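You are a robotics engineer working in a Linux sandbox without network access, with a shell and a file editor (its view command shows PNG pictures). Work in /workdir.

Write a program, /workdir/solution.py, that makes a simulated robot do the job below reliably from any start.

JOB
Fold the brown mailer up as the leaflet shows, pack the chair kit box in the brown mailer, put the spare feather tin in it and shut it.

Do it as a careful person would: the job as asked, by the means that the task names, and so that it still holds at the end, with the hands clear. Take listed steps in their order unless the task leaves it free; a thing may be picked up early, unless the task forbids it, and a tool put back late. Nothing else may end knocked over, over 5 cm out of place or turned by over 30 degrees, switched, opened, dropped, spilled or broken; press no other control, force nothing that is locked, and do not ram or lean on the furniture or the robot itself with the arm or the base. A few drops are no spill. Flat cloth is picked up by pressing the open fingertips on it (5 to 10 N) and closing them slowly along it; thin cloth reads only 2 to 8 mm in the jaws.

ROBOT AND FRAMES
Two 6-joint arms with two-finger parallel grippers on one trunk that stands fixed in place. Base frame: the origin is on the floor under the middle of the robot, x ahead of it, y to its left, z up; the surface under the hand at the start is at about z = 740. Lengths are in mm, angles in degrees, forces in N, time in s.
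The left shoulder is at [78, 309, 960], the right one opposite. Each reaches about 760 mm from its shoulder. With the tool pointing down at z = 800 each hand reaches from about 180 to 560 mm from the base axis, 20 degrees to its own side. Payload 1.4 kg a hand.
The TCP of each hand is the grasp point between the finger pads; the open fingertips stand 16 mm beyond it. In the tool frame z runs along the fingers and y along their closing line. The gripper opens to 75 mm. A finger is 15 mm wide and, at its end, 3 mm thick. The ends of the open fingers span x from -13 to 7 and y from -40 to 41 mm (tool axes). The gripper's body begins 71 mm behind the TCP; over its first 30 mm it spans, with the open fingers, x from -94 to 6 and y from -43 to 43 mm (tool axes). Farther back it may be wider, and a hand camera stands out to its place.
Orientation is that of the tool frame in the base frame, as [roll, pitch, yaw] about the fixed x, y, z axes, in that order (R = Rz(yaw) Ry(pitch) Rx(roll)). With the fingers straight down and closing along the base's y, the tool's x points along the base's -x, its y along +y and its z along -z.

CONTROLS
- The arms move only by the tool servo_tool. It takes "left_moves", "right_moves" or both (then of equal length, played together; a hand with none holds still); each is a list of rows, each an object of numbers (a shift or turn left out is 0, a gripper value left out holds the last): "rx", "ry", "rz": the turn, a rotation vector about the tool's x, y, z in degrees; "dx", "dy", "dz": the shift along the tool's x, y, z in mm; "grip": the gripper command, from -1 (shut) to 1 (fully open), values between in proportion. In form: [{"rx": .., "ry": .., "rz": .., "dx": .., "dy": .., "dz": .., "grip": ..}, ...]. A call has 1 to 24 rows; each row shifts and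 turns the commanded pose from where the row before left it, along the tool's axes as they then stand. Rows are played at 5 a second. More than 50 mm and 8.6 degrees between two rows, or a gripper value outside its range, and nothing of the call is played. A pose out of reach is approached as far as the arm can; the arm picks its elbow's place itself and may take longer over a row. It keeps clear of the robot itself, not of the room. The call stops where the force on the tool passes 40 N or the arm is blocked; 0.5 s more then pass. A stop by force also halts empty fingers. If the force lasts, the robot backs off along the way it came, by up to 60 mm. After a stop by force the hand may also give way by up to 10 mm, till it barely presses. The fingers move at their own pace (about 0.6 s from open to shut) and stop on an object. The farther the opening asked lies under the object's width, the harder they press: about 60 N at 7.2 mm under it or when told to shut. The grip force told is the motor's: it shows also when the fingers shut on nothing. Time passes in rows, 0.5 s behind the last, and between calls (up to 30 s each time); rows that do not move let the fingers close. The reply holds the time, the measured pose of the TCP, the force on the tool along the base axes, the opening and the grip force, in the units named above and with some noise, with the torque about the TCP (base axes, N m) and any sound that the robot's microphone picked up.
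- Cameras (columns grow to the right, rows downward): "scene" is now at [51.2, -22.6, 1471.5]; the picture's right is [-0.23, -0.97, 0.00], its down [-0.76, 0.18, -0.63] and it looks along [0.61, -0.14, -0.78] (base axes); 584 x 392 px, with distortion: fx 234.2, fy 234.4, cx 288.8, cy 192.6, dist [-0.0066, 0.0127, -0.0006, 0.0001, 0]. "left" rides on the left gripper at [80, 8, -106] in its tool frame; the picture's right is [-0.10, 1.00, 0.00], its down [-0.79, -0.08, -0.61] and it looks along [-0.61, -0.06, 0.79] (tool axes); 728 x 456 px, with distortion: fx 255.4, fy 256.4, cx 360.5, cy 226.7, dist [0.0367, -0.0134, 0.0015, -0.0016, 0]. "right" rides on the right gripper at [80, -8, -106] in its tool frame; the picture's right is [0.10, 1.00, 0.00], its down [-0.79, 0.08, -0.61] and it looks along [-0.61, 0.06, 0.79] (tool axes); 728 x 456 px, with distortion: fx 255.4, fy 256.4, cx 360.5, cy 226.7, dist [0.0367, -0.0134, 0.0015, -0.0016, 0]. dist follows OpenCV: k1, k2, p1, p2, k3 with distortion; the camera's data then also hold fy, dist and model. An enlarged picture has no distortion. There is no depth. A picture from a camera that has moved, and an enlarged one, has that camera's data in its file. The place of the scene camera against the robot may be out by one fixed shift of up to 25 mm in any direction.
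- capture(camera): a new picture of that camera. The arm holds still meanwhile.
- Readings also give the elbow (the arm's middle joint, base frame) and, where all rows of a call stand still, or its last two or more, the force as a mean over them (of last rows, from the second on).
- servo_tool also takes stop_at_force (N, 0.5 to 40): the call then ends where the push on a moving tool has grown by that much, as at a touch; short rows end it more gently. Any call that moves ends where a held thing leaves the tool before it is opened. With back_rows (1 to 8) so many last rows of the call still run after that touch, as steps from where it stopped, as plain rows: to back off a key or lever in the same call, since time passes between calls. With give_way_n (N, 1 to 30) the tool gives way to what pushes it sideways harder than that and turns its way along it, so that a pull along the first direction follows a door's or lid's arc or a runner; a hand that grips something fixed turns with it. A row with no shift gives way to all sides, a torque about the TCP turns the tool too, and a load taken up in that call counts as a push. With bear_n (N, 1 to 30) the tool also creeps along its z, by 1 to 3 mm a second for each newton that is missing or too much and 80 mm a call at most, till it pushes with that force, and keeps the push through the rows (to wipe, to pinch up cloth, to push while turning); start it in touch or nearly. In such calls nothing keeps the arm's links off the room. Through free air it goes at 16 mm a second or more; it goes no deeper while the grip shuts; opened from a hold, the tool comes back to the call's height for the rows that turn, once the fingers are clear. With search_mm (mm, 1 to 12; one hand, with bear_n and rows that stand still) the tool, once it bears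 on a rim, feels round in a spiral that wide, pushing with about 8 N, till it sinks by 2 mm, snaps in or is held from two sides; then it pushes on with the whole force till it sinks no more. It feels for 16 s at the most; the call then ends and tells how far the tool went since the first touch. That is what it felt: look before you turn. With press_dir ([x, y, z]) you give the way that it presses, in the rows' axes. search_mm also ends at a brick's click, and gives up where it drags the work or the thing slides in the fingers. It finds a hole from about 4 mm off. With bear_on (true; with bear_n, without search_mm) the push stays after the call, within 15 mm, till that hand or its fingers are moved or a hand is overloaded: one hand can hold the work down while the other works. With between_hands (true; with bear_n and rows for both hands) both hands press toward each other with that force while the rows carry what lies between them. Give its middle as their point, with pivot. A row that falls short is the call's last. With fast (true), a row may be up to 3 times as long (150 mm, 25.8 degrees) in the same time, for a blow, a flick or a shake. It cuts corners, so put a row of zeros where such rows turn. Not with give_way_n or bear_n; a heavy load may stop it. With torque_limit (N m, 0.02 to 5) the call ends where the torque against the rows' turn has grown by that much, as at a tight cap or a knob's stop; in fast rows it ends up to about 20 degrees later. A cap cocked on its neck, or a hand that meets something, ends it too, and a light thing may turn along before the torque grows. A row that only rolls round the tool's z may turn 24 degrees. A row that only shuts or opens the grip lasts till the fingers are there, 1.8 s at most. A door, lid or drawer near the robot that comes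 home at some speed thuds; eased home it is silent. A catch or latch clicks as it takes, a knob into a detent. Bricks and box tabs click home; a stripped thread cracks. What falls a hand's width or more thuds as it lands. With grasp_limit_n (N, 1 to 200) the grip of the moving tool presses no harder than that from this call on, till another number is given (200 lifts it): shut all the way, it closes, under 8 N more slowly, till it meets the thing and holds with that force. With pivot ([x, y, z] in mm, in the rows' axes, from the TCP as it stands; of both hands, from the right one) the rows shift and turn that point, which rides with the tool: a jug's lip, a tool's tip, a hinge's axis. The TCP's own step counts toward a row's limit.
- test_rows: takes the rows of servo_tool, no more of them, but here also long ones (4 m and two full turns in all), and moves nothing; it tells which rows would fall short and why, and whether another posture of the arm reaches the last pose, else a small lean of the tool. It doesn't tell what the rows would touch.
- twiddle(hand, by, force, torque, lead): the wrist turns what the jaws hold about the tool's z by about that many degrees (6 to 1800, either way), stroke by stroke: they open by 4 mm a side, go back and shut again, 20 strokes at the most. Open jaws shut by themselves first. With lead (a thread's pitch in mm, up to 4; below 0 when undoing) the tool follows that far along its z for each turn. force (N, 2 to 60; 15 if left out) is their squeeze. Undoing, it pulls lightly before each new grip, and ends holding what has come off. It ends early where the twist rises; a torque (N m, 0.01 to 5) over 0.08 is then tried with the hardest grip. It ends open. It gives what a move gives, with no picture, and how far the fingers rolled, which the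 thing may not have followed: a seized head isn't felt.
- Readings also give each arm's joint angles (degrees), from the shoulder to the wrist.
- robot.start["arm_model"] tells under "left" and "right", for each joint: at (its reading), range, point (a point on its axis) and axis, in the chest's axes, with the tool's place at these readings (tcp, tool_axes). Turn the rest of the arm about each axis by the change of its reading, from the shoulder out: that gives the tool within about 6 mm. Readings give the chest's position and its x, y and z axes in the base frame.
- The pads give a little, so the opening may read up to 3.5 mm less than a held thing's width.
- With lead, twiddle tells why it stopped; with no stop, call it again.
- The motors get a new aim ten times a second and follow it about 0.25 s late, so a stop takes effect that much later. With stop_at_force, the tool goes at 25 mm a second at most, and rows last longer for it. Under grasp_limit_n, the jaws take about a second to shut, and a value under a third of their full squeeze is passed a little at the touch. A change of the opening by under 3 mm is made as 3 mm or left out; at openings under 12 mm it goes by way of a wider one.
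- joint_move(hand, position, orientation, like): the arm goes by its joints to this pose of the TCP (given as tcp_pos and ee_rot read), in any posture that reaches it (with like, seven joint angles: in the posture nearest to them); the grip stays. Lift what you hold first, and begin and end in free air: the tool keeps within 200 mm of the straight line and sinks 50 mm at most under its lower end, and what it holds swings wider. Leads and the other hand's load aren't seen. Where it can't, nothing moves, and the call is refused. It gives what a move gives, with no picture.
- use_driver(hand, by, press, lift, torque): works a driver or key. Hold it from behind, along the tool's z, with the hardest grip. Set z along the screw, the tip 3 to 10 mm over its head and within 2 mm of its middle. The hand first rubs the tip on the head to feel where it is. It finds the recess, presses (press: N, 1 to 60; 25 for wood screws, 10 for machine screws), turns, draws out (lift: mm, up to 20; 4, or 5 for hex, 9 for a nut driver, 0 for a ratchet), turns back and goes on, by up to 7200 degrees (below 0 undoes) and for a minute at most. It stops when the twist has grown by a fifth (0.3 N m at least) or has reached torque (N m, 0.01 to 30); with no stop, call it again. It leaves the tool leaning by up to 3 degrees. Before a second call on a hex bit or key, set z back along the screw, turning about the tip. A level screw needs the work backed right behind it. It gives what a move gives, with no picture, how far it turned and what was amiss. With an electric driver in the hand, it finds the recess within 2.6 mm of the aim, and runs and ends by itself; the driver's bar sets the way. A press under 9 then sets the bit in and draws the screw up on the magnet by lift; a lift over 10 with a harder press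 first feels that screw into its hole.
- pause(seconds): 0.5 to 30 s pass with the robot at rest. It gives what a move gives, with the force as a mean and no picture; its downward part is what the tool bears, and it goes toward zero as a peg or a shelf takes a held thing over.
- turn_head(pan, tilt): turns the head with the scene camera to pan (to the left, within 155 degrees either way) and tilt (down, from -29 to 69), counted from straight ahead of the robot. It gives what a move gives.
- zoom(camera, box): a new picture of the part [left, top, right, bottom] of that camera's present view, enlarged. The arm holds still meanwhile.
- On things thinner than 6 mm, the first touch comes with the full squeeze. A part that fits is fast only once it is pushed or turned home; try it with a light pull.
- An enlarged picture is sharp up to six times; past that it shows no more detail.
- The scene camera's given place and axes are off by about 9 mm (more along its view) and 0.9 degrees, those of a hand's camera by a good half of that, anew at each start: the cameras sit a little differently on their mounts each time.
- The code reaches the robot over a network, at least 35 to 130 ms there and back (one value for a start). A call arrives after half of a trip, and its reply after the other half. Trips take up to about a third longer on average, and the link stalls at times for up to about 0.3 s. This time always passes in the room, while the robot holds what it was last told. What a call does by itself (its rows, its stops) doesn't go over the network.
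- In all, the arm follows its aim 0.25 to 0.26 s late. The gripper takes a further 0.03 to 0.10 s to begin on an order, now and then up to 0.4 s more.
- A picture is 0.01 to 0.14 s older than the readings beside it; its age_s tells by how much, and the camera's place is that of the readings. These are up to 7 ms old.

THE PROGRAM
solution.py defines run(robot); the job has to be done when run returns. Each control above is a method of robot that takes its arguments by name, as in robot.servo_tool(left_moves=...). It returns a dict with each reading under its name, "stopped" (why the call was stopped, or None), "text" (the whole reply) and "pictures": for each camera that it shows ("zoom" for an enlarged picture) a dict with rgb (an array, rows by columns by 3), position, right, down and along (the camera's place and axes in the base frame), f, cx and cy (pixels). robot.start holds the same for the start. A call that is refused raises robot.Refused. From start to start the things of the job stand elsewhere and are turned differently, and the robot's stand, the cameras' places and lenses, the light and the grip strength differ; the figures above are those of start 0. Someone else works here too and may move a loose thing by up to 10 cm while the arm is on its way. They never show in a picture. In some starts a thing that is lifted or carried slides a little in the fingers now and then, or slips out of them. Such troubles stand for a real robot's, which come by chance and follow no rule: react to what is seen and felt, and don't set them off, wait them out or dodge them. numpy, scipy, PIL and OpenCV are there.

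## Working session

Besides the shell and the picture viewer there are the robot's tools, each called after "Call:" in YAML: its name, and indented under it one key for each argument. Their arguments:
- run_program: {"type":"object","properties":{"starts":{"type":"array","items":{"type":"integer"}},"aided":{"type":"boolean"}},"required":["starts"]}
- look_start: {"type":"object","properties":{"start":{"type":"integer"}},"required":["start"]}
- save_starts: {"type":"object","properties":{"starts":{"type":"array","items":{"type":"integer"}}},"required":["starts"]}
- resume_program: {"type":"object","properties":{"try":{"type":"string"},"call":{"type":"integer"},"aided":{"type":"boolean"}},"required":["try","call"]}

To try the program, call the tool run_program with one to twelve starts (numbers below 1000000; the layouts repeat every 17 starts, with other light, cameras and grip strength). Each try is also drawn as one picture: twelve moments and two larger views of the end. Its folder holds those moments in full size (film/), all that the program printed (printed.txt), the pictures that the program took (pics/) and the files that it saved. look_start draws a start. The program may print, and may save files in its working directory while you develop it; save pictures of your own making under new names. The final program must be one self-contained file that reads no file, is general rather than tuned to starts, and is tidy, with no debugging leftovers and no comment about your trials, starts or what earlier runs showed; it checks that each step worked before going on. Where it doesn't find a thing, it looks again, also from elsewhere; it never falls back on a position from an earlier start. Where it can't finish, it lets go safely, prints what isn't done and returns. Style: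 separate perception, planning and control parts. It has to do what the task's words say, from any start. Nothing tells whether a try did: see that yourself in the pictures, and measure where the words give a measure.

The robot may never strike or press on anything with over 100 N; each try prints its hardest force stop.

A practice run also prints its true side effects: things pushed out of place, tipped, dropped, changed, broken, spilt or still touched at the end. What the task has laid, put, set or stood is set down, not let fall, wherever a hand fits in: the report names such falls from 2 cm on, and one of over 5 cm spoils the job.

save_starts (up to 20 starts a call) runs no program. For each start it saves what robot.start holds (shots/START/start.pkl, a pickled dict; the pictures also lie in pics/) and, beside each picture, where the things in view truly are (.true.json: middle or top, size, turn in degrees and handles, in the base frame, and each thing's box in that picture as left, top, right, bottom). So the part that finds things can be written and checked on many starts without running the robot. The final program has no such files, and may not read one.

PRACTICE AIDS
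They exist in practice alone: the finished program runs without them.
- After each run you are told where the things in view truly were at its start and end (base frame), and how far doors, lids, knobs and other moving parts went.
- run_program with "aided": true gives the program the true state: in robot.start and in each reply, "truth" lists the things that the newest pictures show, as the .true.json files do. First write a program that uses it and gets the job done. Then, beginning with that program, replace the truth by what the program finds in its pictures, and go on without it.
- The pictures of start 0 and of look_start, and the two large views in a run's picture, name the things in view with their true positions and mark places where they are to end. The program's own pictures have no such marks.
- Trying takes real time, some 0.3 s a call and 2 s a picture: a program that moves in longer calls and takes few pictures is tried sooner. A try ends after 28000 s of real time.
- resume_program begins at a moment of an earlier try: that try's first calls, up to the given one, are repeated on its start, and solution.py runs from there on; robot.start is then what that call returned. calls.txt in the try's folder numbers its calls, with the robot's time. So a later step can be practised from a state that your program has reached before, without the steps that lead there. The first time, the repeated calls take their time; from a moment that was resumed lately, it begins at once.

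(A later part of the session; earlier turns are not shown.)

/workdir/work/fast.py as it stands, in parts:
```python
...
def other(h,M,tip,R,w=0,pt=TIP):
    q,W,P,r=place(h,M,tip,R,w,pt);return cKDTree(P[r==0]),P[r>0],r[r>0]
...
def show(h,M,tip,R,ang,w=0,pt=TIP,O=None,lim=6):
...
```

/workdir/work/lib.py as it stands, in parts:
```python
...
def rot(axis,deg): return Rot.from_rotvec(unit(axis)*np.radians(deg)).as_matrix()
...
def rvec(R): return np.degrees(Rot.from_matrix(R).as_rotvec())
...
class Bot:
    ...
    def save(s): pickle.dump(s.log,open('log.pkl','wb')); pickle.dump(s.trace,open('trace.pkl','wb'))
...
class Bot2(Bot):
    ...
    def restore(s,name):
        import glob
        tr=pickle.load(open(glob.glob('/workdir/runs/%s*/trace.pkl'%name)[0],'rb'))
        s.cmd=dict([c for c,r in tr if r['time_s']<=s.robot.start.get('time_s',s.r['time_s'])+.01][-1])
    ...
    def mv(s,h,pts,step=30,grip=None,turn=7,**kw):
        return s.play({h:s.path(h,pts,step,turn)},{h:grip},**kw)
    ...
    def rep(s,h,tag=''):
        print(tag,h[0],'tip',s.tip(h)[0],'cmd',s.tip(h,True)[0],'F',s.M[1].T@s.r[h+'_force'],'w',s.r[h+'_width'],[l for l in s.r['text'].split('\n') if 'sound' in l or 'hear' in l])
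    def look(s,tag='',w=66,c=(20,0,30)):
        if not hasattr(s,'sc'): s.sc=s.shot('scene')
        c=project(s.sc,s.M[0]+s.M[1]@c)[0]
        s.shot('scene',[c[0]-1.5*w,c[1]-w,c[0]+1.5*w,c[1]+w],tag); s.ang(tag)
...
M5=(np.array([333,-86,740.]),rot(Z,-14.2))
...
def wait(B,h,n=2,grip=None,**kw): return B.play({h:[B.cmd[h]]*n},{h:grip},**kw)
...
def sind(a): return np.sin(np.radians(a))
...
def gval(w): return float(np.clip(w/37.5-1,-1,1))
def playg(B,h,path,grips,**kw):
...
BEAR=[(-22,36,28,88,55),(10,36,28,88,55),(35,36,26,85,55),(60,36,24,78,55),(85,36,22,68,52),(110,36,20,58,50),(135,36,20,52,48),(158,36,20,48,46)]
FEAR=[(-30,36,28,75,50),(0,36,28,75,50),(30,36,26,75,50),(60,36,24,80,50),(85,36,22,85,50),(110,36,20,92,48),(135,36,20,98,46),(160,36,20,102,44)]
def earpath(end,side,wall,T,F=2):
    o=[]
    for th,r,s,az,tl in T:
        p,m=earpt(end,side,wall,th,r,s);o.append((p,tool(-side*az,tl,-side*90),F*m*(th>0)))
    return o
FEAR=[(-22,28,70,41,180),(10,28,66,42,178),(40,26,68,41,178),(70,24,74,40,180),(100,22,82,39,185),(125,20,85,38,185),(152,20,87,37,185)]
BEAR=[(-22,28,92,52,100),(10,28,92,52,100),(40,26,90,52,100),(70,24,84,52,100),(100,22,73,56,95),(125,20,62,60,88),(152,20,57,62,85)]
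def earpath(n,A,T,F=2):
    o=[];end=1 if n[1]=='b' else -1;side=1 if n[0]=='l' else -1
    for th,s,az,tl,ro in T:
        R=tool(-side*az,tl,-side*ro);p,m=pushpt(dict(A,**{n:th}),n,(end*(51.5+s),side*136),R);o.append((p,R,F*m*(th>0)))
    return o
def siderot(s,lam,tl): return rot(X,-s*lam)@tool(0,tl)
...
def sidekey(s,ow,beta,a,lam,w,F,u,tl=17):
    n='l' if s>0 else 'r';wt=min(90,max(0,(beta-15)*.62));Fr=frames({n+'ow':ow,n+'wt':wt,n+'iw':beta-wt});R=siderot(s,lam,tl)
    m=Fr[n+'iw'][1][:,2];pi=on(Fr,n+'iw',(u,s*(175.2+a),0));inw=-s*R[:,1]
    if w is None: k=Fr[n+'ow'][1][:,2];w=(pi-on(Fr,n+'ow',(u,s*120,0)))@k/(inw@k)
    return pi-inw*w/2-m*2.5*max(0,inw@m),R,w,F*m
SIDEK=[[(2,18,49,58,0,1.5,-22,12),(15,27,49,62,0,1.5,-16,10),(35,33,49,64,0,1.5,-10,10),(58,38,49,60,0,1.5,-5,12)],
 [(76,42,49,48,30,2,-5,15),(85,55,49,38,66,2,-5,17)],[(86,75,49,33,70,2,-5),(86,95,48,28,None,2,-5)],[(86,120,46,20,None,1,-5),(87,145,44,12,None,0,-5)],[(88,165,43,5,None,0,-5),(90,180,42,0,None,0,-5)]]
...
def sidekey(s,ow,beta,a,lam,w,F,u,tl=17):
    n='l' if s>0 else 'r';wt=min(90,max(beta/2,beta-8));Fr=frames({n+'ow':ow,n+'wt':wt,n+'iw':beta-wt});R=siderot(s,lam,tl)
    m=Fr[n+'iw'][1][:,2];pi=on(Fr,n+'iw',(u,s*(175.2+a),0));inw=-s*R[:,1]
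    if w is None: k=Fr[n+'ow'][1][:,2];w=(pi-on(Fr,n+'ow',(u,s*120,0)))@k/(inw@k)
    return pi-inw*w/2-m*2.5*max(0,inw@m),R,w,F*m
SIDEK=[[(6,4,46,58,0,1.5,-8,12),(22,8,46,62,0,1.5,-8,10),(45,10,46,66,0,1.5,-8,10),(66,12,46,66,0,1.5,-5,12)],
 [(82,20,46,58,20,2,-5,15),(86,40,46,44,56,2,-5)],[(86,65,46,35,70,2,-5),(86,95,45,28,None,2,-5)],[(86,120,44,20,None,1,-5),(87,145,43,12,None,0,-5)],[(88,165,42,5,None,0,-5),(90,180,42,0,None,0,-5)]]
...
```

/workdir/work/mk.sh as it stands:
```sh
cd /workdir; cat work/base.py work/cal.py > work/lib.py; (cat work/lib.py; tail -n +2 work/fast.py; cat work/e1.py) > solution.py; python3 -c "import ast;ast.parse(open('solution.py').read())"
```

Call:
resume_program:
  try: "071_start5"
  call: 171
  aided: true

```text
start 5: the program crashed; ended at 297 s after 43 calls; force stops 0; side effects: mailer front is still touched; mailer right side is still touched; mailer right inner is still touched; picture: runs/072_start5/film.png
truly, at the start (base frame, mm): brown mailer middle [333.0, -86.0, 741.0], turned -104.0 degrees; chair kit box middle [415.0, 236.0, 751.0], turned 153.0 degrees; brown mailer inside top [337.0, -87.0, 743.0], turned -104.0 degrees; spare feather tin middle [224.0, 109.0, 749.0], turned 68.0 degrees; brown mailer front wall middle [252.0, -66.0, 741.0], turned to 0.0 degrees (shut 90.0, open 0.0); brown mailer back wall middle [415.0, -107.0, 741.0], turned to -0.0 degrees (shut 90.0, open 0.0); brown mailer left inner wall middle [384.0, 114.0, 741.0], turned to -0.0 degrees (shut 90.0, open 0.0); brown mailer right outer wall middle [300.0, -218.0, 741.0], turned to -0.0 degrees (shut 90.0, open 0.0); brown mailer right front ear middle [223.0, -185.0, 741.0], turned to -0.0 degrees (shut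 90.0, open 0.0); brown mailer right back ear middle [383.0, -225.0, 741.0], turned to 0.0 degrees (shut 90.0, open 0.0); brown mailer left wall top middle [375.0, 81.0, 741.0], turned to -0.0 degrees (shut 90.0, open 0.0); brown mailer right wall top middle [291.0, -253.0, 741.0], turned to -0.0 degrees (shut 90.0, open 0.0); brown mailer left outer wall middle [366.0, 46.0, 741.0], turned to -0.0 degrees (shut 90.0, open 0.0); brown mailer left front ear middle [283.0, 53.0, 741.0], turned to -0.0 degrees (shut 90.0, open 0.0); brown mailer left back ear middle [443.0, 13.0, 741.0], turned to 0.0 degrees (shut 90.0, open 0.0); brown mailer lid middle [495.0, -127.0, 741.0], turned to -0.0 degrees (shut 90.0, open 0.0)
truly, at the end (base frame, mm): brown mailer middle [370.0, -138.0, 742.0], turned -88.0 degrees; brown mailer inside top [374.0, -137.0, 743.0], turned -88.0 degrees; spare feather tin middle [224.0, 109.0, 749.0], turned 68.0 degrees; brown mailer right wall top middle [374.0, -237.0, 807.0], turned to 88.1 degrees (shut 90.0, open 0.0); brown mailer right front ear middle [345.0, -239.0, 773.0], turned to 89.5 degrees (shut 90.0, open 0.0); brown mailer right inner wall middle [373.0, -220.0, 778.0], turned to 66.4 degrees (shut 90.0, open 0.0); brown mailer right outer wall middle [374.0, -241.0, 774.0], turned to 90.0 degrees (shut 90.0, open 0.0); brown mailer right back ear middle [406.0, -236.0, 775.0], turned to 89.5 degrees (shut 90.0, open 0.0); brown mailer left front ear middle [314.0, -17.0, 773.0], turned to -1.1 degrees (shut 90.0, open 0.0); brown mailer front wall middle [319.0, -140.0, 774.0], turned to 90.9 degrees (shut 90.0, open 0.0); brown mailer left outer wall middle [364.0, -2.0, 742.0], turned to 0.7 degrees (shut 90.0, open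 0.0); brown mailer right lid wing middle [433.0, -250.0, 856.0], turned to 15.7 degrees (shut 90.0, open 0.0); brown mailer back wall middle [425.0, -135.0, 774.0], turned to 83.0 degrees (shut 90.0, open 0.0); brown mailer left wall top middle [363.0, 34.0, 743.0], turned to 0.9 degrees (shut 90.0, open 0.0); brown mailer left back ear middle [431.0, -15.0, 771.0], turned to -28.9 degrees (shut 90.0, open 0.0); brown mailer left lid wing middle [431.0, -19.0, 855.0], turned to 0.8 degrees (shut 90.0, open 0.0)
truly, parts that move: brown mailer front wall turns from 90 (shut) to 0 (open) degrees: 0 at the start, 0 to 91.2 on the way, 90.9 at the end; brown mailer back wall turns from 90 (shut) to 0 (open) degrees: -0 at the start, -0 to 92.7 on the way, 83 at the end; brown mailer left inner wall turns from 90 (shut) to 0 (open) degrees: -0 at the start, -0 to 0.5 on the way, 0.5 at the end; brown mailer right outer wall turns from 90 (shut) to 0 (open) degrees: -0 at the start, -0 to 90.4 on the way, 90 at the end; brown mailer right front ear turns from 90 (shut) to 0 (open) degrees: -0 at the start, -1.3 to 149.4 on the way, 89.5 at the end; brown mailer right back ear turns from 90 (shut) to 0 (open) degrees: 0 at the start, -29.1 to 148.1 on the way, 89.5 at the end; brown mailer left wall top turns from 90 (shut) to 0 (open) degrees: -0 at the start, -0 to 1.3 on the way, 0.9 at the end; brown mailer right wall top turns from 90 (shut) to 0 (open) degrees: -0 at the start, -0 to 88.1 on the way, 88.1 at the end
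held M[368.0, -147.0, 742.0] -89.0 t0 lfe=-1 fw=90 rlwg=11 bw=85 lwt=1 lbe=-29 tf=1 llwg=1 l=1 liw=0 rbe=-29 rfe=-1
start M[368.0, -147.0, 742.0] -89.0 t0 rfe=-1 lfe=-1 fw=90 bw=85 lwt=1 lbe=-29 llwg=1 rbe=-29 l=1
 r tip [-29.2 -74.3  19.1] cmd [-40.1 -67.8  20.6] F [-2.1 -1.7  1. ] w 0.0 []
ear M[370.0, -146.0, 741.0] -88.0 t0 rfe=149 lfe=-1 fw=90 rbe=-29 bw=84 rlwg=11 lwt=1 lbe=-29 llwg=1
back M[369.0, -146.0, 741.0] -88.0 t0 lfe=-1 fw=90 rfe=87 rlwg=11 bw=84 lwt=1 rbe=-29 lbe=-29 llwg=1
start M[369.0, -146.0, 741.0] -88.0 t0 rbe=-29 lfe=-1 fw=90 rlwg=11 rfe=87 bw=84 lwt=1 lbe=-29 llwg=1
 r tip [ 35.  -72.4  21.7] cmd [ 36.1 -72.8  22.9] F [-0.9 -1.2 -0.1] w 0.0 []
ear M[369.0, -146.0, 741.0] -89.0 t0 rbe=148 rfe=87 lfe=-1 fw=90 bw=77 rlwg=11 lwt=1 l=1 lbe=-29
back M[369.0, -146.0, 741.0] -89.0 t0 lfe=-1 fw=90 rbe=86 rlwg=11 rfe=87 lwt=1 bw=77 lbe=-29 llwg=1
reset M[368.0, -147.0, 741.0] -89.0 t0 rbe=86 lfe=-1 rlwg=11 fw=90 rfe=87 bw=93 l=1 lbe=-29 llwg=1 lwt=1
back M[368.0, -147.0, 741.0] -89.0 t0 lfe=-1 fw=90 rlwg=11 rbe=86 bw=91 lbe=-29 lwt=1 llwg=1 l=1 rfe=87
tipped M[367.0, -142.0, 745.0] -89.0 t2 lfe=-1 fw=88 rlwg=11 rbe=86 low=1 bw=90 lwt=1 lbe=-29 llwg=1 l=1 rfe=87
in r tip [  -6.4 -226.5    3.5] cmd [  -8. -221.    9.] F [ 1.6 -5.1 -1.2] w 0.0 []
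 l tip [-53.   67.3  35.5] cmd [-61.   82.    7.6] F [-4.4  9.2 10.1] w 2.5 []
down M[369.0, -137.0, 741.0] -88.0 t0 riw=2 lfe=-1 fw=91 rwt=2 low=1 row=2 bw=88 lbe=-29 lwt=1 llwg=1 l=1 rfe=87 rbe=86
w30 r tip [-13.2 -97.2  78.7] cmd [-22.4 -91.1  72.2] F [-0.5 -6.3  3. ] w 30.2 []
(90, 40) M[369.0, -137.0, 741.0] -88.0 t0 rwt=29 riw=12 rfe=91 row=90 lfe=-1 fw=91 rbe=90 rlwg=16 low=1 bw=82 lwt=1 lbe=-29 llwg=1
w46 r tip [-13.7 -93.6  53.4] cmd [-24.6 -99.4  42.7] F [ 0.5 -0.7  2.2] w 47.2 []
(90, 100) M[369.0, -137.0, 741.0] -88.0 t0 rwt=83 rfe=90 row=90 riw=15 lfe=-1 rbe=90 fw=91 rlwg=16 low=1 bw=82 lwt=1 lbe=-29 llwg=1
w31 r tip [-12.7 -90.8  48.8] cmd [-20.2 -93.6  43.4] F [ 3.5 -2.4  1.4] w 33.1 []
(89, 122) M[369.0, -137.0, 741.0] -88.0 t0 rwt=87 rfe=90 row=90 riw=40 rbe=90 lfe=-1 fw=91 rlwg=16 low=1 bw=83 lwt=1 lbe=-29
  >> stopped in row 3 (right hand): the held thing left the tool; the commanded pose is now the measured one
STOP
```

```bash
cd /workdir; tail -3 runs/072*/calls.txt; cat > work/e1.py <<'EOF'
def run(robot):
    B=Bot2(robot,M5);h='right';L='left';B.M=(np.array([370,-138,740.]),rot(Z,2));B.look('held')
    B.rep(h);B.rep(L)
    for keys in SIDEK[-3:]:
        tip,R,w,f=sidekey(-1,*keys[0]);w-=(keys[0][1]-95)/85*14-2
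        B.mv(h,[(tip,R)],step=4,grip=gval(w),grasp_limit_n=12);wait(B,h,2);B.rep(h);B.look(str(keys[0][:2]))
    wait(B,h,5,-1,grasp_limit_n=25);B.rep(h);B.look('shut');B.save()
    wait(B,h,4,gval(40));B.look('open');B.save()
EOF
bash work/mk.sh
```

```text
212 294.9 s servo_tool
213 295.0 s zoom
214 296.7 s servo_tool
```

Call:
resume_program:
  try: "072_start5"
  call: 214
  aided: true

```text
start 5: the program crashed; ended at 308 s after 14 calls; force stops 0; side effects: mailer front is still touched; mailer right inner is still touched; picture: runs/073_start5/film.png
truly, at the start (base frame, mm): brown mailer middle [333.0, -86.0, 741.0], turned -104.0 degrees; chair kit box middle [415.0, 236.0, 751.0], turned 153.0 degrees; brown mailer inside top [337.0, -87.0, 743.0], turned -104.0 degrees; spare feather tin middle [224.0, 109.0, 749.0], turned 68.0 degrees; brown mailer front wall middle [252.0, -66.0, 741.0], turned to 0.0 degrees (shut 90.0, open 0.0); brown mailer back wall middle [415.0, -107.0, 741.0], turned to -0.0 degrees (shut 90.0, open 0.0); brown mailer left inner wall middle [384.0, 114.0, 741.0], turned to -0.0 degrees (shut 90.0, open 0.0); brown mailer right outer wall middle [300.0, -218.0, 741.0], turned to -0.0 degrees (shut 90.0, open 0.0); brown mailer right front ear middle [223.0, -185.0, 741.0], turned to -0.0 degrees (shut 90.0, open 0.0); brown mailer right back ear middle [383.0, -225.0, 741.0], turned to 0.0 degrees (shut 90.0, open 0.0); brown mailer left wall top middle [375.0, 81.0, 741.0], turned to -0.0 degrees (shut 90.0, open 0.0); brown mailer right wall top middle [291.0, -253.0, 741.0], turned to -0.0 degrees (shut 90.0, open 0.0); brown mailer left outer wall middle [366.0, 46.0, 741.0], turned to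 -0.0 degrees (shut 90.0, open 0.0); brown mailer left front ear middle [283.0, 53.0, 741.0], turned to -0.0 degrees (shut 90.0, open 0.0); brown mailer left back ear middle [443.0, 13.0, 741.0], turned to 0.0 degrees (shut 90.0, open 0.0); brown mailer lid middle [495.0, -127.0, 741.0], turned to -0.0 degrees (shut 90.0, open 0.0)
truly, at the end (base frame, mm): brown mailer middle [374.0, -136.0, 741.0], turned -87.0 degrees; brown mailer inside top [378.0, -136.0, 743.0], turned -87.0 degrees; spare feather tin middle [224.0, 109.0, 749.0], turned 68.0 degrees; brown mailer right front ear middle [350.0, -237.0, 772.0], turned to 89.3 degrees (shut 90.0, open 0.0); brown mailer right inner wall middle [377.0, -217.0, 782.0], turned to 71.2 degrees (shut 90.0, open 0.0); brown mailer right wall top middle [378.0, -238.0, 807.0], turned to 76.9 degrees (shut 90.0, open 0.0); brown mailer right outer wall middle [378.0, -240.0, 774.0], turned to 87.9 degrees (shut 90.0, open 0.0); brown mailer left front ear middle [316.0, -16.0, 773.0], turned to -1.1 degrees (shut 90.0, open 0.0); brown mailer front wall middle [322.0, -138.0, 774.0], turned to 90.4 degrees (shut 90.0, open 0.0); brown mailer left outer wall middle [367.0, 0.0, 742.0], turned to 0.6 degrees (shut 90.0, open 0.0); brown mailer right lid wing middle [437.0, -248.0, 856.0], turned to 15.7 degrees (shut 90.0, open 0.0); brown mailer back wall middle [429.0, -133.0, 774.0], turned to 83.4 degrees (shut 90.0, open 0.0); brown mailer left wall top middle [366.0, 36.0, 742.0], turned to 0.9 degrees (shut 90.0, open 0.0); brown mailer left back ear middle [434.0, -13.0, 771.0], turned to -28.9 degrees (shut 90.0, open 0.0); brown mailer left lid wing middle [433.0, -17.0, 855.0], turned to 0.8 degrees (shut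 90.0, open 0.0); brown mailer lid middle [438.0, -133.0, 856.0], turned to 0.0 degrees (shut 90.0, open 0.0)
truly, parts that move: brown mailer front wall turns from 90 (shut) to 0 (open) degrees: 0 at the start, 0 to 91.2 on the way, 90.4 at the end; brown mailer back wall turns from 90 (shut) to 0 (open) degrees: -0 at the start, -0 to 92.7 on the way, 83.4 at the end; brown mailer left inner wall turns from 90 (shut) to 0 (open) degrees: -0 at the start, -0 to 0.5 on the way, 0.5 at the end; brown mailer right outer wall turns from 90 (shut) to 0 (open) degrees: -0 at the start, -0 to 90.4 on the way, 87.9 at the end; brown mailer right front ear turns from 90 (shut) to 0 (open) degrees: -0 at the start, -1.3 to 149.4 on the way, 89.3 at the end; brown mailer right back ear turns from 90 (shut) to 0 (open) degrees: 0 at the start, -29 to 148.1 on the way, 89.1 at the end; brown mailer left wall top turns from 90 (shut) to 0 (open) degrees: -0 at the start, -0 to 1 on the way, 0.9 at the end; brown mailer right wall top turns from 90 (shut) to 0 (open) degrees: -0 at the start, -0 to 89.4 on the way, 76.9 at the end
held M[370.0, -138.0, 742.0] -88.0 t0 rwt=88 riw=66 row=90 rbe=90 lfe=-1 fw=91 low=1 rlwg=16 bw=83 lwt=1 lbe=-29 llwg=1
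 r tip [-11.1 -93.8  41.8] cmd [-11.1 -93.8  41.8] F [-0.5 -0.3  0.9] w 22.7 []
 l tip [-52.7  58.9  37.7] cmd [-52.7  58.9  37.7] F [ 0.7 -0.  -0.4] w 2.5 []
 r tip [-10.7 -92.7  41.2] cmd [-14.  -90.9  37.5] F [-1.5  0.1  3. ] w 22.7 []
(89, 145) M[370.0, -137.0, 742.0] -88.0 t0 rwt=89 riw=66 row=90 rbe=90 lfe=-1 fw=91 low=1 rlwg=16 bw=83 lwt=1 lbe=-29 llwg=1
 r tip [ -9.4 -94.2  38.3] cmd [-12.  -95.5  30.6] F [-4.9 -2.3  8.8] w 18.0 []
(89, 165) M[371.0, -137.0, 742.0] -88.0 t0 rwt=89 riw=74 row=90 rbe=90 lfe=-1 fw=91 low=1 rlwg=16 bw=83 lwt=1 lbe=-29 llwg=1
 r tip [ -6.4 -93.6  37.9] cmd [-12.  -99.9  28.9] F [-4.3 -1.3  9.4] w 18.7 []
(90, 180) M[373.0, -136.0, 742.0] -87.0 t0 rwt=87 riw=77 row=90 rbe=90 lfe=-1 fw=90 low=1 rlwg=16 bw=83 lwt=1 lbe=-29 llwg=1
 r tip [ -6.4 -93.7  37.9] cmd [-12.  -99.9  28.9] F [-4.5 -2.7  9.3] w 18.0 []
shut M[373.0, -136.0, 742.0] -87.0 t0 rwt=85 riw=80 row=90 rbe=90 lfe=-1 fw=90 low=1 rlwg=16 bw=83 lwt=1 lbe=-29 llwg=1
  >> right hand out of reach, approached as far as the arm can: row 1 (row 1: the arm can't take that pose from this posture; short by 0.0 mm and 3.0 degrees)
short
```

```bash
cd /workdir; tail -12 runs/073*/calls.txt | tr '\n' ';'; cat > work/e1.py <<'EOF'
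def run(robot):
    B=Bot2(robot,M5);h='right';L='left';B.M=(np.array([370,-138,740.]),rot(Z,2));B.look('held')
    B.rep(h);B.rep(L)
    tip,R,w,f=sidekey(-1,89,170,38,0,None,0,-12,33);tip[2]=36;tip[1]=-98
    B.mv(h,[(tip,R)],step=4,grip=gval(16),grasp_limit_n=60);wait(B,h,2);B.rep(h);B.look('16')
    for w in (13,9):
        wait(B,h,4,gval(w));B.rep(h);B.look('w%d g%.0f'%(w,B.r[h+'_gripper_force']))
    wait(B,h,4,gval(13));B.rep(h);B.look('13')
    wait(B,h,4,gval(25));B.look('open');B.save()
EOF
bash work/mk.sh
```

```text
217 298.0 s servo_tool;218 299.0 s servo_tool;219 299.1 s zoom;220 300.4 s servo_tool;221 301.4 s servo_tool;222 301.6 s zoom;223 303.1 s servo_tool;224 304.1 s servo_tool;225 304.2 s zoom;226 305.8 s servo_tool;227 305.9 s zoom;228 307.8 s servo_tool;
```

Call:
resume_program:
  try: "072_start5"
  call: 214
  aided: true

```text
start 5: the program ran to its end; ended at 306 s after 13 calls; force stops 0; side effects: mailer front is still touched; mailer right inner is still touched; picture: runs/074_start5/film.png
truly, at the start (base frame, mm): brown mailer middle [333.0, -86.0, 741.0], turned -104.0 degrees; chair kit box middle [415.0, 236.0, 751.0], turned 153.0 degrees; brown mailer inside top [337.0, -87.0, 743.0], turned -104.0 degrees; spare feather tin middle [224.0, 109.0, 749.0], turned 68.0 degrees; brown mailer front wall middle [252.0, -66.0, 741.0], turned to 0.0 degrees (shut 90.0, open 0.0); brown mailer back wall middle [415.0, -107.0, 741.0], turned to -0.0 degrees (shut 90.0, open 0.0); brown mailer left inner wall middle [384.0, 114.0, 741.0], turned to -0.0 degrees (shut 90.0, open 0.0); brown mailer right outer wall middle [300.0, -218.0, 741.0], turned to -0.0 degrees (shut 90.0, open 0.0); brown mailer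 right front ear middle [223.0, -185.0, 741.0], turned to -0.0 degrees (shut 90.0, open 0.0); brown mailer right back ear middle [383.0, -225.0, 741.0], turned to 0.0 degrees (shut 90.0, open 0.0); brown mailer left wall top middle [375.0, 81.0, 741.0], turned to -0.0 degrees (shut 90.0, open 0.0); brown mailer right wall top middle [291.0, -253.0, 741.0], turned to -0.0 degrees (shut 90.0, open 0.0); brown mailer left outer wall middle [366.0, 46.0, 741.0], turned to -0.0 degrees (shut 90.0, open 0.0); brown mailer left front ear middle [283.0, 53.0, 741.0], turned to -0.0 degrees (shut 90.0, open 0.0); brown mailer left back ear middle [443.0, 13.0, 741.0], turned to 0.0 degrees (shut 90.0, open 0.0); brown mailer lid middle [495.0, -127.0, 741.0], turned to -0.0 degrees (shut 90.0, open 0.0)
truly, at the end (base frame, mm): brown mailer middle [371.0, -137.0, 741.0], turned -88.0 degrees; brown mailer inside top [375.0, -136.0, 743.0], turned -88.0 degrees; spare feather tin middle [224.0, 109.0, 749.0], turned 68.0 degrees; brown mailer right front ear middle [346.0, -238.0, 772.0], turned to 89.4 degrees (shut 90.0, open 0.0); brown mailer right wall top middle [375.0, -238.0, 807.0], turned to 80.5 degrees (shut 90.0, open 0.0); brown mailer right inner wall middle [374.0, -222.0, 779.0], turned to 76.5 degrees (shut 90.0, open 0.0); brown mailer right outer wall middle [375.0, -241.0, 774.0], turned to 88.5 degrees (shut 90.0, open 0.0); brown mailer right back ear middle [407.0, -235.0, 775.0], turned to 89.2 degrees (shut 90.0, open 0.0); brown mailer left front ear middle [314.0, -16.0, 773.0], turned to -1.1 degrees (shut 90.0, open 0.0); brown mailer front wall middle [320.0, -139.0, 774.0], turned to 90.9 degrees (shut 90.0, open 0.0); brown mailer left outer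 wall middle [365.0, -1.0, 742.0], turned to 0.6 degrees (shut 90.0, open 0.0); brown mailer right lid wing middle [434.0, -249.0, 856.0], turned to 15.7 degrees (shut 90.0, open 0.0); brown mailer back wall middle [426.0, -134.0, 774.0], turned to 83.2 degrees (shut 90.0, open 0.0); brown mailer left wall top middle [364.0, 35.0, 742.0], turned to 0.9 degrees (shut 90.0, open 0.0); brown mailer left back ear middle [432.0, -14.0, 771.0], turned to -28.9 degrees (shut 90.0, open 0.0); brown mailer left lid wing middle [431.0, -18.0, 855.0], turned to 0.8 degrees (shut 90.0, open 0.0)
truly, parts that move: brown mailer front wall turns from 90 (shut) to 0 (open) degrees: 0 at the start, 0 to 90.9 on the way, 90.9 at the end; brown mailer back wall turns from 90 (shut) to 0 (open) degrees: -0 at the start, -0 to 83.2 on the way, 83.2 at the end; brown mailer left inner wall turns from 90 (shut) to 0 (open) degrees: -0 at the start, -0 to -0 on the way, -0 at the end; brown mailer right outer wall turns from 90 (shut) to 0 (open) degrees: -0 at the start, -0 to 90.3 on the way, 88.5 at the end; brown mailer right front ear turns from 90 (shut) to 0 (open) degrees: -0 at the start, -0 to 89.8 on the way, 89.4 at the end; brown mailer right back ear turns from 90 (shut) to 0 (open) degrees: 0 at the start, 0 to 90 on the way, 89.2 at the end; brown mailer left wall top turns from 90 (shut) to 0 (open) degrees: -0 at the start, -0 to 0.9 on the way, 0.9 at the end; brown mailer right wall top turns from 90 (shut) to 0 (open) degrees: -0 at the start, -0 to 88.6 on the way, 80.5 at the end
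held M[370.0, -138.0, 742.0] -88.0 t0 rwt=88 rfe=90 riw=66 row=90 rbe=90 lfe=-1 fw=91 low=1 rlwg=16 bw=83 lwt=1 lbe=-29
 r tip [-11.1 -93.8  41.8] cmd [-11.1 -93.8  41.8] F [-0.5 -0.3  0.9] w 22.7 []
 l tip [-52.7  58.9  37.7] cmd [-52.7  58.9  37.7] F [ 0.7 -0.  -0.4] w 2.5 []
 r tip [-10.5 -95.2  40.6] cmd [-12. -98.  36.] F [-3.1 -2.6  4.8] w 17.3 []
16 M[370.0, -137.0, 742.0] -88.0 t0 rfe=89 rwt=89 riw=76 row=90 rbe=89 lfe=-1 fw=91 low=1 rlwg=16 bw=83 lwt=1 lbe=-29
 r tip [-10.3 -95.   40.6] cmd [-12. -98.  36.] F [-2.6 -2.8  6.1] w 16.6 []
w13 g23 M[370.0, -137.0, 742.0] -88.0 t0 rfe=90 rwt=87 riw=78 row=90 rbe=90 lfe=-1 fw=91 low=1 rlwg=16 bw=83 lwt=1 lbe=-29
 r tip [ -9.7 -94.7  40.7] cmd [-12. -98.  36.] F [-3.3 -2.7  4.8] w 15.5 []
w9 g51 M[371.0, -137.0, 742.0] -88.0 t0 rfe=90 rwt=82 riw=84 row=90 rbe=90 lfe=-1 fw=91 low=1 rlwg=16 bw=83 lwt=1 lbe=-29
 r tip [ -9.7 -94.7  40.8] cmd [-12. -98.  36.] F [-1.7 -0.9  4.3] w 15.8 []
13 M[371.0, -136.0, 742.0] -88.0 t0 rfe=90 rwt=82 riw=84 row=90 rbe=90 lfe=-1 fw=91 low=1 rlwg=16 bw=83 lwt=1 lbe=-29
open M[371.0, -137.0, 741.0] -88.0 t0 rfe=89 rwt=80 riw=76 row=88 rbe=89 lfe=-1 fw=91 low=1 rlwg=16 bw=83 lwt=1 lbe=-29
```

```bash
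cd /workdir
cat > work/e1.py <<'EOF'
def run(robot):
    B=Bot2(robot,M5);h='right';L='left';B.M=(np.array([370,-138,740.]),rot(Z,2));B.look('held')
    R=siderot(-1,2,36)
    path=B.path(h,[([-6,-90,30],siderot(-1,5,34)),([2,-88,14],R)],4)
    playg(B,h,path,[gval(w) for w in np.linspace(26,37,len(path))],grasp_limit_n=60);B.rep(h);B.look('low')
    for w in (26,18,13,9):
        B.mv(h,[([2,-105+w/2,15],siderot(-1,0,36))],grip=gval(w));wait(B,h,2);B.rep(h);B.look('w%d g%.0f'%(w,B.r[h+'_gripper_force']))
    B.save()
    wait(B,h,4,gval(13));B.rep(h);B.look('13')
    wait(B,h,4,gval(25));B.look('open');B.save()
EOF
bash work/mk.sh
```

```text
(no output)
```

Call:
resume_program:
  try: "072_start5"
  call: 214
  aided: true

```text
start 5: the program ran to its end; ended at 312 s after 20 calls; force stops 0; side effects: mailer front is still touched; mailer right inner is still touched; picture: runs/075_start5/film.png
truly, at the start (base frame, mm): brown mailer middle [333.0, -86.0, 741.0], turned -104.0 degrees; chair kit box middle [415.0, 236.0, 751.0], turned 153.0 degrees; brown mailer inside top [337.0, -87.0, 743.0], turned -104.0 degrees; spare feather tin middle [224.0, 109.0, 749.0], turned 68.0 degrees; brown mailer front wall middle [252.0, -66.0, 741.0], turned to 0.0 degrees (shut 90.0, open 0.0); brown mailer back wall middle [415.0, -107.0, 741.0], turned to -0.0 degrees (shut 90.0, open 0.0); brown mailer left inner wall middle [384.0, 114.0, 741.0], turned to -0.0 degrees (shut 90.0, open 0.0); brown mailer right outer wall middle [300.0, -218.0, 741.0], turned to -0.0 degrees (shut 90.0, open 0.0); brown mailer right front ear middle [223.0, -185.0, 741.0], turned to -0.0 degrees (shut 90.0, open 0.0); brown mailer right back ear middle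 [383.0, -225.0, 741.0], turned to 0.0 degrees (shut 90.0, open 0.0); brown mailer left wall top middle [375.0, 81.0, 741.0], turned to -0.0 degrees (shut 90.0, open 0.0); brown mailer right wall top middle [291.0, -253.0, 741.0], turned to -0.0 degrees (shut 90.0, open 0.0); brown mailer left outer wall middle [366.0, 46.0, 741.0], turned to -0.0 degrees (shut 90.0, open 0.0); brown mailer left front ear middle [283.0, 53.0, 741.0], turned to -0.0 degrees (shut 90.0, open 0.0); brown mailer left back ear middle [443.0, 13.0, 741.0], turned to 0.0 degrees (shut 90.0, open 0.0); brown mailer lid middle [495.0, -127.0, 741.0], turned to -0.0 degrees (shut 90.0, open 0.0)
truly, at the end (base frame, mm): brown mailer middle [371.0, -136.0, 742.0], turned -88.0 degrees; brown mailer inside top [375.0, -136.0, 743.0], turned -88.0 degrees; spare feather tin middle [224.0, 109.0, 749.0], turned 68.0 degrees; brown mailer right outer wall middle [375.0, -240.0, 774.0], turned to 89.3 degrees (shut 90.0, open 0.0); brown mailer right inner wall middle [374.0, -228.0, 778.0], turned to 101.0 degrees (shut 90.0, open 0.0); brown mailer right front ear middle [346.0, -238.0, 772.0], turned to 89.4 degrees (shut 90.0, open 0.0); brown mailer right back ear middle [407.0, -235.0, 775.0], turned to 89.3 degrees (shut 90.0, open 0.0); brown mailer right wall top middle [375.0, -237.0, 808.0], turned to 69.4 degrees (shut 90.0, open 0.0); brown mailer left front ear middle [314.0, -16.0, 773.0], turned to -1.1 degrees (shut 90.0, open 0.0); brown mailer front wall middle [320.0, -138.0, 774.0], turned to 90.9 degrees (shut 90.0, open 0.0); brown mailer left outer wall middle [365.0, 0.0, 742.0], turned to 0.5 degrees (shut 90.0, open 0.0); brown mailer right lid wing middle [433.0, -249.0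, 856.0], turned to 15.7 degrees (shut 90.0, open 0.0); brown mailer back wall middle [426.0, -134.0, 774.0], turned to 83.4 degrees (shut 90.0, open 0.0); brown mailer left wall top middle [364.0, 35.0, 742.0], turned to 0.9 degrees (shut 90.0, open 0.0); brown mailer left back ear middle [432.0, -14.0, 771.0], turned to -28.9 degrees (shut 90.0, open 0.0); brown mailer left lid wing middle [430.0, -18.0, 855.0], turned to 0.8 degrees (shut 90.0, open 0.0)
truly, parts that move: brown mailer front wall turns from 90 (shut) to 0 (open) degrees: 0 at the start, 0 to 90.9 on the way, 90.9 at the end; brown mailer back wall turns from 90 (shut) to 0 (open) degrees: -0 at the start, -0 to 83.4 on the way, 83.4 at the end; brown mailer left inner wall turns from 90 (shut) to 0 (open) degrees: -0 at the start, -0 to -0 on the way, -0 at the end; brown mailer right outer wall turns from 90 (shut) to 0 (open) degrees: -0 at the start, -0 to 90 on the way, 89.3 at the end; brown mailer right front ear turns from 90 (shut) to 0 (open) degrees: -0 at the start, -0 to 89.5 on the way, 89.4 at the end; brown mailer right back ear turns from 90 (shut) to 0 (open) degrees: 0 at the start, 0 to 89.5 on the way, 89.3 at the end; brown mailer left wall top turns from 90 (shut) to 0 (open) degrees: -0 at the start, -0 to 0.9 on the way, 0.9 at the end; brown mailer right wall top turns from 90 (shut) to 0 (open) degrees: -0 at the start, -0 to 89.6 on the way, 69.4 at the end
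held M[370.0, -138.0, 742.0] -88.0 t0 rwt=88 rfe=90 riw=66 row=90 rbe=90 lfe=-1 fw=91 low=1 rlwg=16 bw=83 lwt=1 lbe=-29
 r tip [  3.3 -86.3  15.5] cmd [  2. -88.  14.] F [-1.8 -0.2  5. ] w 37.1 []
low M[371.0, -137.0, 742.0] -88.0 t0 riw=65 row=90 rfe=90 rwt=89 rbe=90 lfe=-1 fw=91 low=1 bw=83 rlwg=16 lwt=1 lbe=-29
 r tip [  2.9 -90.8  15. ] cmd [  2. -92.  15.] F [ 0.6 -0.9 -0.8] w 25.9 []
w26 g1 M[370.0, -137.0, 742.0] -88.0 t0 riw=74 row=90 rfe=90 rwt=90 rbe=89 lfe=-1 fw=91 low=1 bw=83 rlwg=16 lwt=1 lbe=-29
 r tip [  4.  -94.7  15.4] cmd [  2. -96.  15.] F [-0.3 -0.4 -0.3] w 16.6 []
w18 g6 M[371.0, -136.0, 742.0] -88.0 t0 row=90 riw=100 rfe=90 rbe=89 rwt=73 lfe=-1 fw=91 low=0 rlwg=16 bw=83 lwt=1 lbe=-29
 r tip [  3.8 -97.2  15.6] cmd [  2.  -98.5  15. ] F [ 0.7  0.2 -0.1] w 13.3 []
w13 g4 M[371.0, -136.0, 742.0] -88.0 t0 row=90 riw=106 rfe=90 rbe=89 rwt=70 lfe=-1 fw=91 low=0 rlwg=16 bw=83 lwt=1 lbe=-29
 r tip [  4.  -99.   15.4] cmd [   2.  -100.5   15. ] F [ 1.5  0.8 -0.8] w 9.4 []
w9 g4 M[371.0, -136.0, 741.0] -88.0 t0 row=90 riw=110 rfe=90 rbe=90 rwt=70 lfe=-1 fw=91 low=0 rlwg=16 bw=83 lwt=1 lbe=-29
 r tip [  3.7 -99.   15.2] cmd [   2.  -100.5   15. ] F [ 0.6 -0.4 -0.8] w 13.3 []
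13 M[371.0, -136.0, 741.0] -88.0 t0 row=90 riw=109 rfe=90 rbe=90 rwt=70 lfe=-1 fw=91 low=0 rlwg=16 bw=83 lwt=1 lbe=-29
open M[371.0, -136.0, 742.0] -88.0 t0 row=89 riw=101 rfe=89 rbe=89 rwt=69 lfe=-1 fw=91 low=0 rlwg=16 bw=83 lwt=1 lbe=-29
```

```bash
cd /workdir; tail -9 runs/075*/calls.txt | tr '\n' ';'; cat > work/e1.py <<'EOF'
def run(robot):
    B=Bot2(robot,M5);B.restore('075');h='right';L='left';B.M=(np.array([371,-136,740.]),rot(Z,2));B.look('held')
    wait(B,h,4,-1,grasp_limit_n=22);B.rep(h);B.look('sq g%.0f'%B.r[h+'_gripper_force'])
    c=np.array([0,-104.8,66.6]);p=np.array([3,-100,15.]);R=siderot(-1,0,36)
    for lam in (5,10,15,20):
        Q=rot(X,-lam);w=9.4+52*sind(lam)
        B.mv(h,[(c+Q@(p+[0,(w-9.4)/2,0]-c),Q@R)],turn=2,grip=gval(w-6));wait(B,h,2);B.rep(h);B.look('%d g%.0f R%s'%(lam,B.r[h+'_gripper_force'],rvec(B.tip(h)[1]@R.T)));B.save()
    B.mv(h,[(p+[0,8,0],R)],grip=gval(45));B.look('open');B.save()
EOF
bash work/mk.sh
```

```text
226 306.9 s servo_tool;227 307.0 s zoom;228 307.9 s servo_tool;229 308.9 s servo_tool;230 309.0 s zoom;231 310.4 s servo_tool;232 310.5 s zoom;233 312.1 s servo_tool;234 312.2 s zoom;
```

Call:
resume_program:
  try: "075_start5"
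  call: 230
  aided: true

```text
start 5: the program ran to its end; ended at 322 s after 18 calls; force stops 0; side effects: mailer front is still touched; picture: runs/076_start5/film.png
truly, at the start (base frame, mm): brown mailer middle [333.0, -86.0, 741.0], turned -104.0 degrees; chair kit box middle [415.0, 236.0, 751.0], turned 153.0 degrees; brown mailer inside top [337.0, -87.0, 743.0], turned -104.0 degrees; spare feather tin middle [224.0, 109.0, 749.0], turned 68.0 degrees; brown mailer front wall middle [252.0, -66.0, 741.0], turned to 0.0 degrees (shut 90.0, open 0.0); brown mailer back wall middle [415.0, -107.0, 741.0], turned to -0.0 degrees (shut 90.0, open 0.0); brown mailer left inner wall middle [384.0, 114.0, 741.0], turned to -0.0 degrees (shut 90.0, open 0.0); brown mailer right outer wall middle [300.0, -218.0, 741.0], turned to -0.0 degrees (shut 90.0, open 0.0); brown mailer right front ear middle [223.0, -185.0, 741.0], turned to -0.0 degrees (shut 90.0, open 0.0); brown mailer right back ear middle [383.0, -225.0, 741.0], turned to 0.0 degrees (shut 90.0, open 0.0); brown mailer left wall top middle [375.0, 81.0, 741.0], turned to -0.0 degrees (shut 90.0, open 0.0); brown mailer right wall top middle [291.0, -253.0, 741.0], turned to -0.0 degrees (shut 90.0, open 0.0); brown mailer left outer wall middle [366.0, 46.0, 741.0], turned to -0.0 degrees (shut 90.0, open 0.0); brown mailer left front ear middle [283.0, 53.0, 741.0], turned to -0.0 degrees (shut 90.0, open 0.0); brown mailer left back ear middle [443.0, 13.0, 741.0], turned to 0.0 degrees (shut 90.0, open 0.0); brown mailer lid middle [495.0, -127.0, 741.0], turned to -0.0 degrees (shut 90.0, open 0.0)
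truly, at the end (base frame, mm): brown mailer middle [371.0, -136.0, 742.0], turned -87.0 degrees; brown mailer inside top [375.0, -136.0, 743.0], turned -87.0 degrees; spare feather tin middle [224.0, 109.0, 749.0], turned 68.0 degrees; brown mailer right inner wall middle [376.0, -232.0, 776.0], turned to 99.8 degrees (shut 90.0, open 0.0); brown mailer right outer wall middle [376.0, -239.0, 774.0], turned to 89.7 degrees (shut 90.0, open 0.0); brown mailer right front ear middle [348.0, -237.0, 772.0], turned to 89.5 degrees (shut 90.0, open 0.0); brown mailer right back ear middle [405.0, -234.0, 773.0], turned to 89.5 degrees (shut 90.0, open 0.0); brown mailer right wall top middle [376.0, -236.0, 807.0], turned to 79.5 degrees (shut 90.0, open 0.0); brown mailer left front ear middle [314.0, -16.0, 773.0], turned to -1.1 degrees (shut 90.0, open 0.0); brown mailer front wall middle [320.0, -138.0, 774.0], turned to 90.8 degrees (shut 90.0, open 0.0); brown mailer left outer wall middle [365.0, 0.0, 742.0], turned to 0.5 degrees (shut 90.0, open 0.0); brown mailer right lid wing middle [425.0, -248.0, 856.0], turned to 15.7 degrees (shut 90.0, open 0.0); brown mailer back wall middle [424.0, -133.0, 774.0], turned to 88.5 degrees (shut 90.0, open 0.0); brown mailer left back ear middle [429.0, -13.0, 772.0], turned to -28.9 degrees (shut 90.0, open 0.0); brown mailer left wall top middle [363.0, 36.0, 742.0], turned to 0.9 degrees (shut 90.0, open 0.0); brown mailer left lid wing middle [420.0, -18.0, 856.0], turned to 0.8 degrees (shut 90.0, open 0.0)
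truly, parts that move: brown mailer front wall turns from 90 (shut) to 0 (open) degrees: 0 at the start, 0 to 91 on the way, 90.8 at the end; brown mailer back wall turns from 90 (shut) to 0 (open) degrees: -0 at the start, -0 to 88.5 on the way, 88.5 at the end; brown mailer left inner wall turns from 90 (shut) to 0 (open) degrees: -0 at the start, -0 to -0 on the way, -0 at the end; brown mailer right outer wall turns from 90 (shut) to 0 (open) degrees: -0 at the start, -0 to 90.4 on the way, 89.7 at the end; brown mailer right front ear turns from 90 (shut) to 0 (open) degrees: -0 at the start, -0 to 90 on the way, 89.5 at the end; brown mailer right back ear turns from 90 (shut) to 0 (open) degrees: 0 at the start, 0 to 90.1 on the way, 89.5 at the end; brown mailer left wall top turns from 90 (shut) to 0 (open) degrees: -0 at the start, -0 to 0.9 on the way, 0.9 at the end; brown mailer right wall top turns from 90 (shut) to 0 (open) degrees: -0 at the start, -0 to 89.6 on the way, 79.5 at the end
held M[371.0, -136.0, 741.0] -88.0 t0 row=90 riw=110 rfe=90 rbe=90 rwt=70 lfe=-1 fw=91 low=0 rlwg=16 bw=83 lwt=1 lbe=-29
 r tip [   2.9 -101.1   15.4] cmd [   0.9 -102.5   15. ] F [-0.3  0.4  0.1] w 8.6 []
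sq g31 M[371.0, -136.0, 741.0] -88.0 t0 row=90 riw=110 rfe=90 rbe=90 rwt=70 lfe=-1 fw=91 low=0 rlwg=16 bw=83 lwt=1 lbe=-29
 r tip [  3.2 -99.8  14.9] cmd [   3.  -102.3   14.6] F [-1.8 -4.7  3. ] w 9.0 []
5 g34 R[-3.2 -0.3 -0.2] M[371.0, -136.0, 742.0] -88.0 t0 row=90 riw=107 rfe=90 rbe=90 rwt=73 lfe=-1 fw=91 low=0 rlwg=16 bw=83 lwt=1 lbe=-29
 r tip [   4.1 -101.7   14.8] cmd [   3.  -104.6   14.2] F [-2.2 -2.3  2.8] w 14.0 []
10 g9 R[-8.1 -0.4 -0.5] M[371.0, -136.0, 742.0] -87.0 t0 row=90 riw=104 rfe=90 rbe=90 rwt=76 lfe=-1 fw=91 low=0 rlwg=16 bw=83 lwt=1 lbe=-29
 r tip [   4.1 -103.7   14.5] cmd [   3.  -107.    13.8] F [-1.4 -3.4  2. ] w 18.7 []
15 g10 R[-13.1  -0.4  -0.9] M[371.0, -136.0, 742.0] -87.0 t0 row=90 riw=101 rfe=90 rbe=90 rwt=79 lfe=-1 fw=91 low=0 rlwg=16 bw=83 lwt=1 lbe=-29
  >> heard: click
 r tip [   4.5 -104.6   14.6] cmd [   3.  -109.6   13.4] F [-1.2 -2.4  2.3] w 22.3 []
20 g6 R[-16.   -0.4  -0.4] M[372.0, -135.0, 742.0] -87.0 t0 row=90 riw=100 rfe=90 rbe=90 rwt=80 lfe=-1 fw=91 low=0 rlwg=16 bw=86 lwt=1 lbe=-29
open M[371.0, -136.0, 742.0] -87.0 t0 riw=100 row=90 rfe=90 rbe=90 rwt=80 lfe=-1 fw=91 low=0 rlwg=16 bw=88 lbe=-29 lwt=1
```

```bash
cd /workdir
cat > work/t.py <<'EOF'
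from fast import *; import lib; lib.pushpt=pushpt; lib.frames=frames; lib.on=on
M=(np.array([371,-136,740.]),rot(Z,3))
A=dict(fw=90,bw=88,rfe=90,rbe=90,row=90,rwt=80,riw=100,rwg=16,lbe=-29)
O=other('right',M,np.array([2,-100,30.]),siderot(-1,0,36),10)
for n,T in(('lfe',FEAR),('lbe',BEAR)):
    for k,(p,R,F) in zip(T,earpath(n,A,T)): print(n,k[0],show('left',M,p,R,dict(A,**{n:k[0]}),O=O,lim=10))
    A[n]=87
for g in SIDEK:
  for k in g:
    tip,R,w,f=sidekey(1,*k);wt=min(90,max(k[1]/2,k[1]-8))
    print(k,tip,'%.0f'%w,show('left',M,tip,R,dict(A,low=k[0],lwt=wt,liw=k[1]-wt),w,O=O,lim=6))
c=np.array([0,104.8,66.6]);p=np.array([3,100,15.]);R=siderot(1,0,36)
for lam in (0,10,20):
    Q=rot(X,lam);w=9.4+52*sind(lam);print(lam,show('left',M,c+Q@(p-[0,(w-9.4)/2,0]-c),Q@R,dict(A,low=90,lwt=80,liw=100),w,O=O,lim=8))
EOF
cd work; python3 t.py; tail -3 ../runs/076*/calls.txt
```

```text
lfe -22 r-44 b2 lfe/f+ 2@12 lfe/f- -1@7 other 183
lfe 10 r-44 b8 lfe/f+ 2@-0 lfe/f- -0@-0 other 189
lfe 40 r-40 b32 lfe/f+ 1@-0 lfe/f- -0@-0 other 183
lfe 70 r-35 b62 lfe/f+ 0@0 lfe/f- 0@0 other 169
lfe 100 r-32 b88 lfe/f+ -0@-0 lfe/f- 1@0 other 152
lfe 125 r-30 b95 lfe/f+ 0@0 lfe/f- 2@0 other 136
lfe 152 r-30 b91 fw/f+ 3@48 lfe/f+ 0@0 lfe/f- 2@0 other 121
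lbe -22 r26 b99 lbe/f+ 0@0 lbe/f- 1@0 other 228
lbe 10 r43 b99 lbe/f+ 0@-0 lbe/f- -0@-0 lwg/body 9 other 232
lbe 40 r45 b99 lbe/f+ 1@-0 lbe/f- 0@-0 other 237
lbe 70 r43 b98 lbe/f+ 1@-0 lbe/f- -0@-0 other 221
lbe 100 r44 b85 lbe/f+ 1@0 lbe/f- -0@-0 other 204
lbe 125 r27 b67 lfe/f+ 9@27 lfe/f- 9@37 lbe/f+ 1@0 lbe/f- -0@0 other 193
lbe 150 r19 b67 lfe/f+ 6@48 lfe/f- 6@48 lbe/f+ 1@0 lbe/f- 0@0 other 187
(6, 4, 46, 58, 0, 1.5, -8, 12) [ -8.  220.7  13.5] 0 r35 b46 liw/f+ -1@9 liw/f- -1@3 other 313
(22, 8, 46, 62, 0, 1.5, -8, 10) [ -8.  211.6  48.4] 0 r35 b50 liw/f+ 2@-0 liw/f- -1@12 other 292
(45, 10, 42, 66, 0, 1.5, -8, 10) [ -8.  180.8  85.1] 0 r35 b52 liw/f+ 2@-0 liw/f- -0@-0 other 252
(66, 10, 32, 66, 0, 1.5, -10, 15) [-10.  142.7  97.7] 0 r33 b43 liw/f+ 0@-0 liw/f- -1@-0 other 211
(88, 12, 22, 64, 10, 3, -12, 22) [-12.  105.6  90.9] 10 r30 b34 liw/f+ 1@-0 liw/f- -1@-0 other 173
(90, 40, 20, 54, 30, 4, -14, 28) [-14.   96.8  76.5] 30 r33 b26 lfe/f+ 3@0 low/f+ -1@0 lwt/f+ 2@0 liw/f- -1@0 other 160
(90, 70, 19, 44, 44, 4, -15, 30) [-15.   95.8  62.4] 44 r37 b23 low/f+ 5@0 liw/f- -1@0 other 157
(90, 100, 19, 34, 46, 4, -15, 30) [-15.   96.6  51.9] 46 r44 b23 liw/f- -1@-0 other 158
(89, 122, 26, 22, None, 2, -15, 31) [-15.   90.   48.4] 33 r54 b23 lfe/f+ 1@0 low/f+ -1@0 liw/f- -1@0 other 135
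(89, 145, 34, 10, None, 0, -14, 32) [-14.   90.9  37.5] 29 r63 b24 lfe/f+ 2@0 low/f+ -0@0 lwt/f+ 5@30 liw/f- -1@0 other 95
(89, 165, 38, 0, None, 0, -12, 33) [-12.   95.5  30.6] 20 r60 b25 lfe/f+ 1@12 low/f+ -1@27 lwt/f+ -1@27 liw/f- -1@0 other 66
(90, 180, 38, -4, None, 0, -12, 33) [-12.   99.9  28.9] 10 r58 b25 lfe/f+ -0@12 lfe/f- 5@0 low/f+ -1@27 lwt/f+ -1@48 lwt/f- 3@48 liw/f+ 4@48 liw/f- -0@0 other 57
0 r58 b38 fw/f- 7@76 lfe/f+ 1@30 lfe/f- 4@65 lbe/f+ 1@-0 lbe/f- 6@-0 low/f+ -0@36 low/f- 7@-0 lwt/f+ -0@55 lwt/f- -0@48 liw/f+ 7@41 liw/f- -0@-0 other 73
10 r53 b38 base/f- 6@0 fw/f- 3@81 fw/body 2 lfe/f+ 3@57 lfe/f- 5@3 lbe/f+ 4@27 lbe/f- 6@0 low/f+ 0@48 low/f- 6@0 lwt/f+ -0@55 lwt/body 7 liw/f+ 6@54 liw/f- -1@0 liw/body 7 other 47
20 r44 b38 base/f- 2@-0 fw/f+ 7@76 fw/f- 1@81 fw/body 1 lfe/f+ 3@57 lfe/f- 4@3 lbe/f+ 6@27 lbe/f- 5@-0 low/f+ -0@55 low/f- 4@-0 lwt/f+ -0@55 lwt/body 8 liw/f+ 6@41 liw/f- -1@3 liw/body 8 table/f- 5@-0 other 22
246 320.9 s zoom
247 322.1 s servo_tool
248 322.2 s zoom
```

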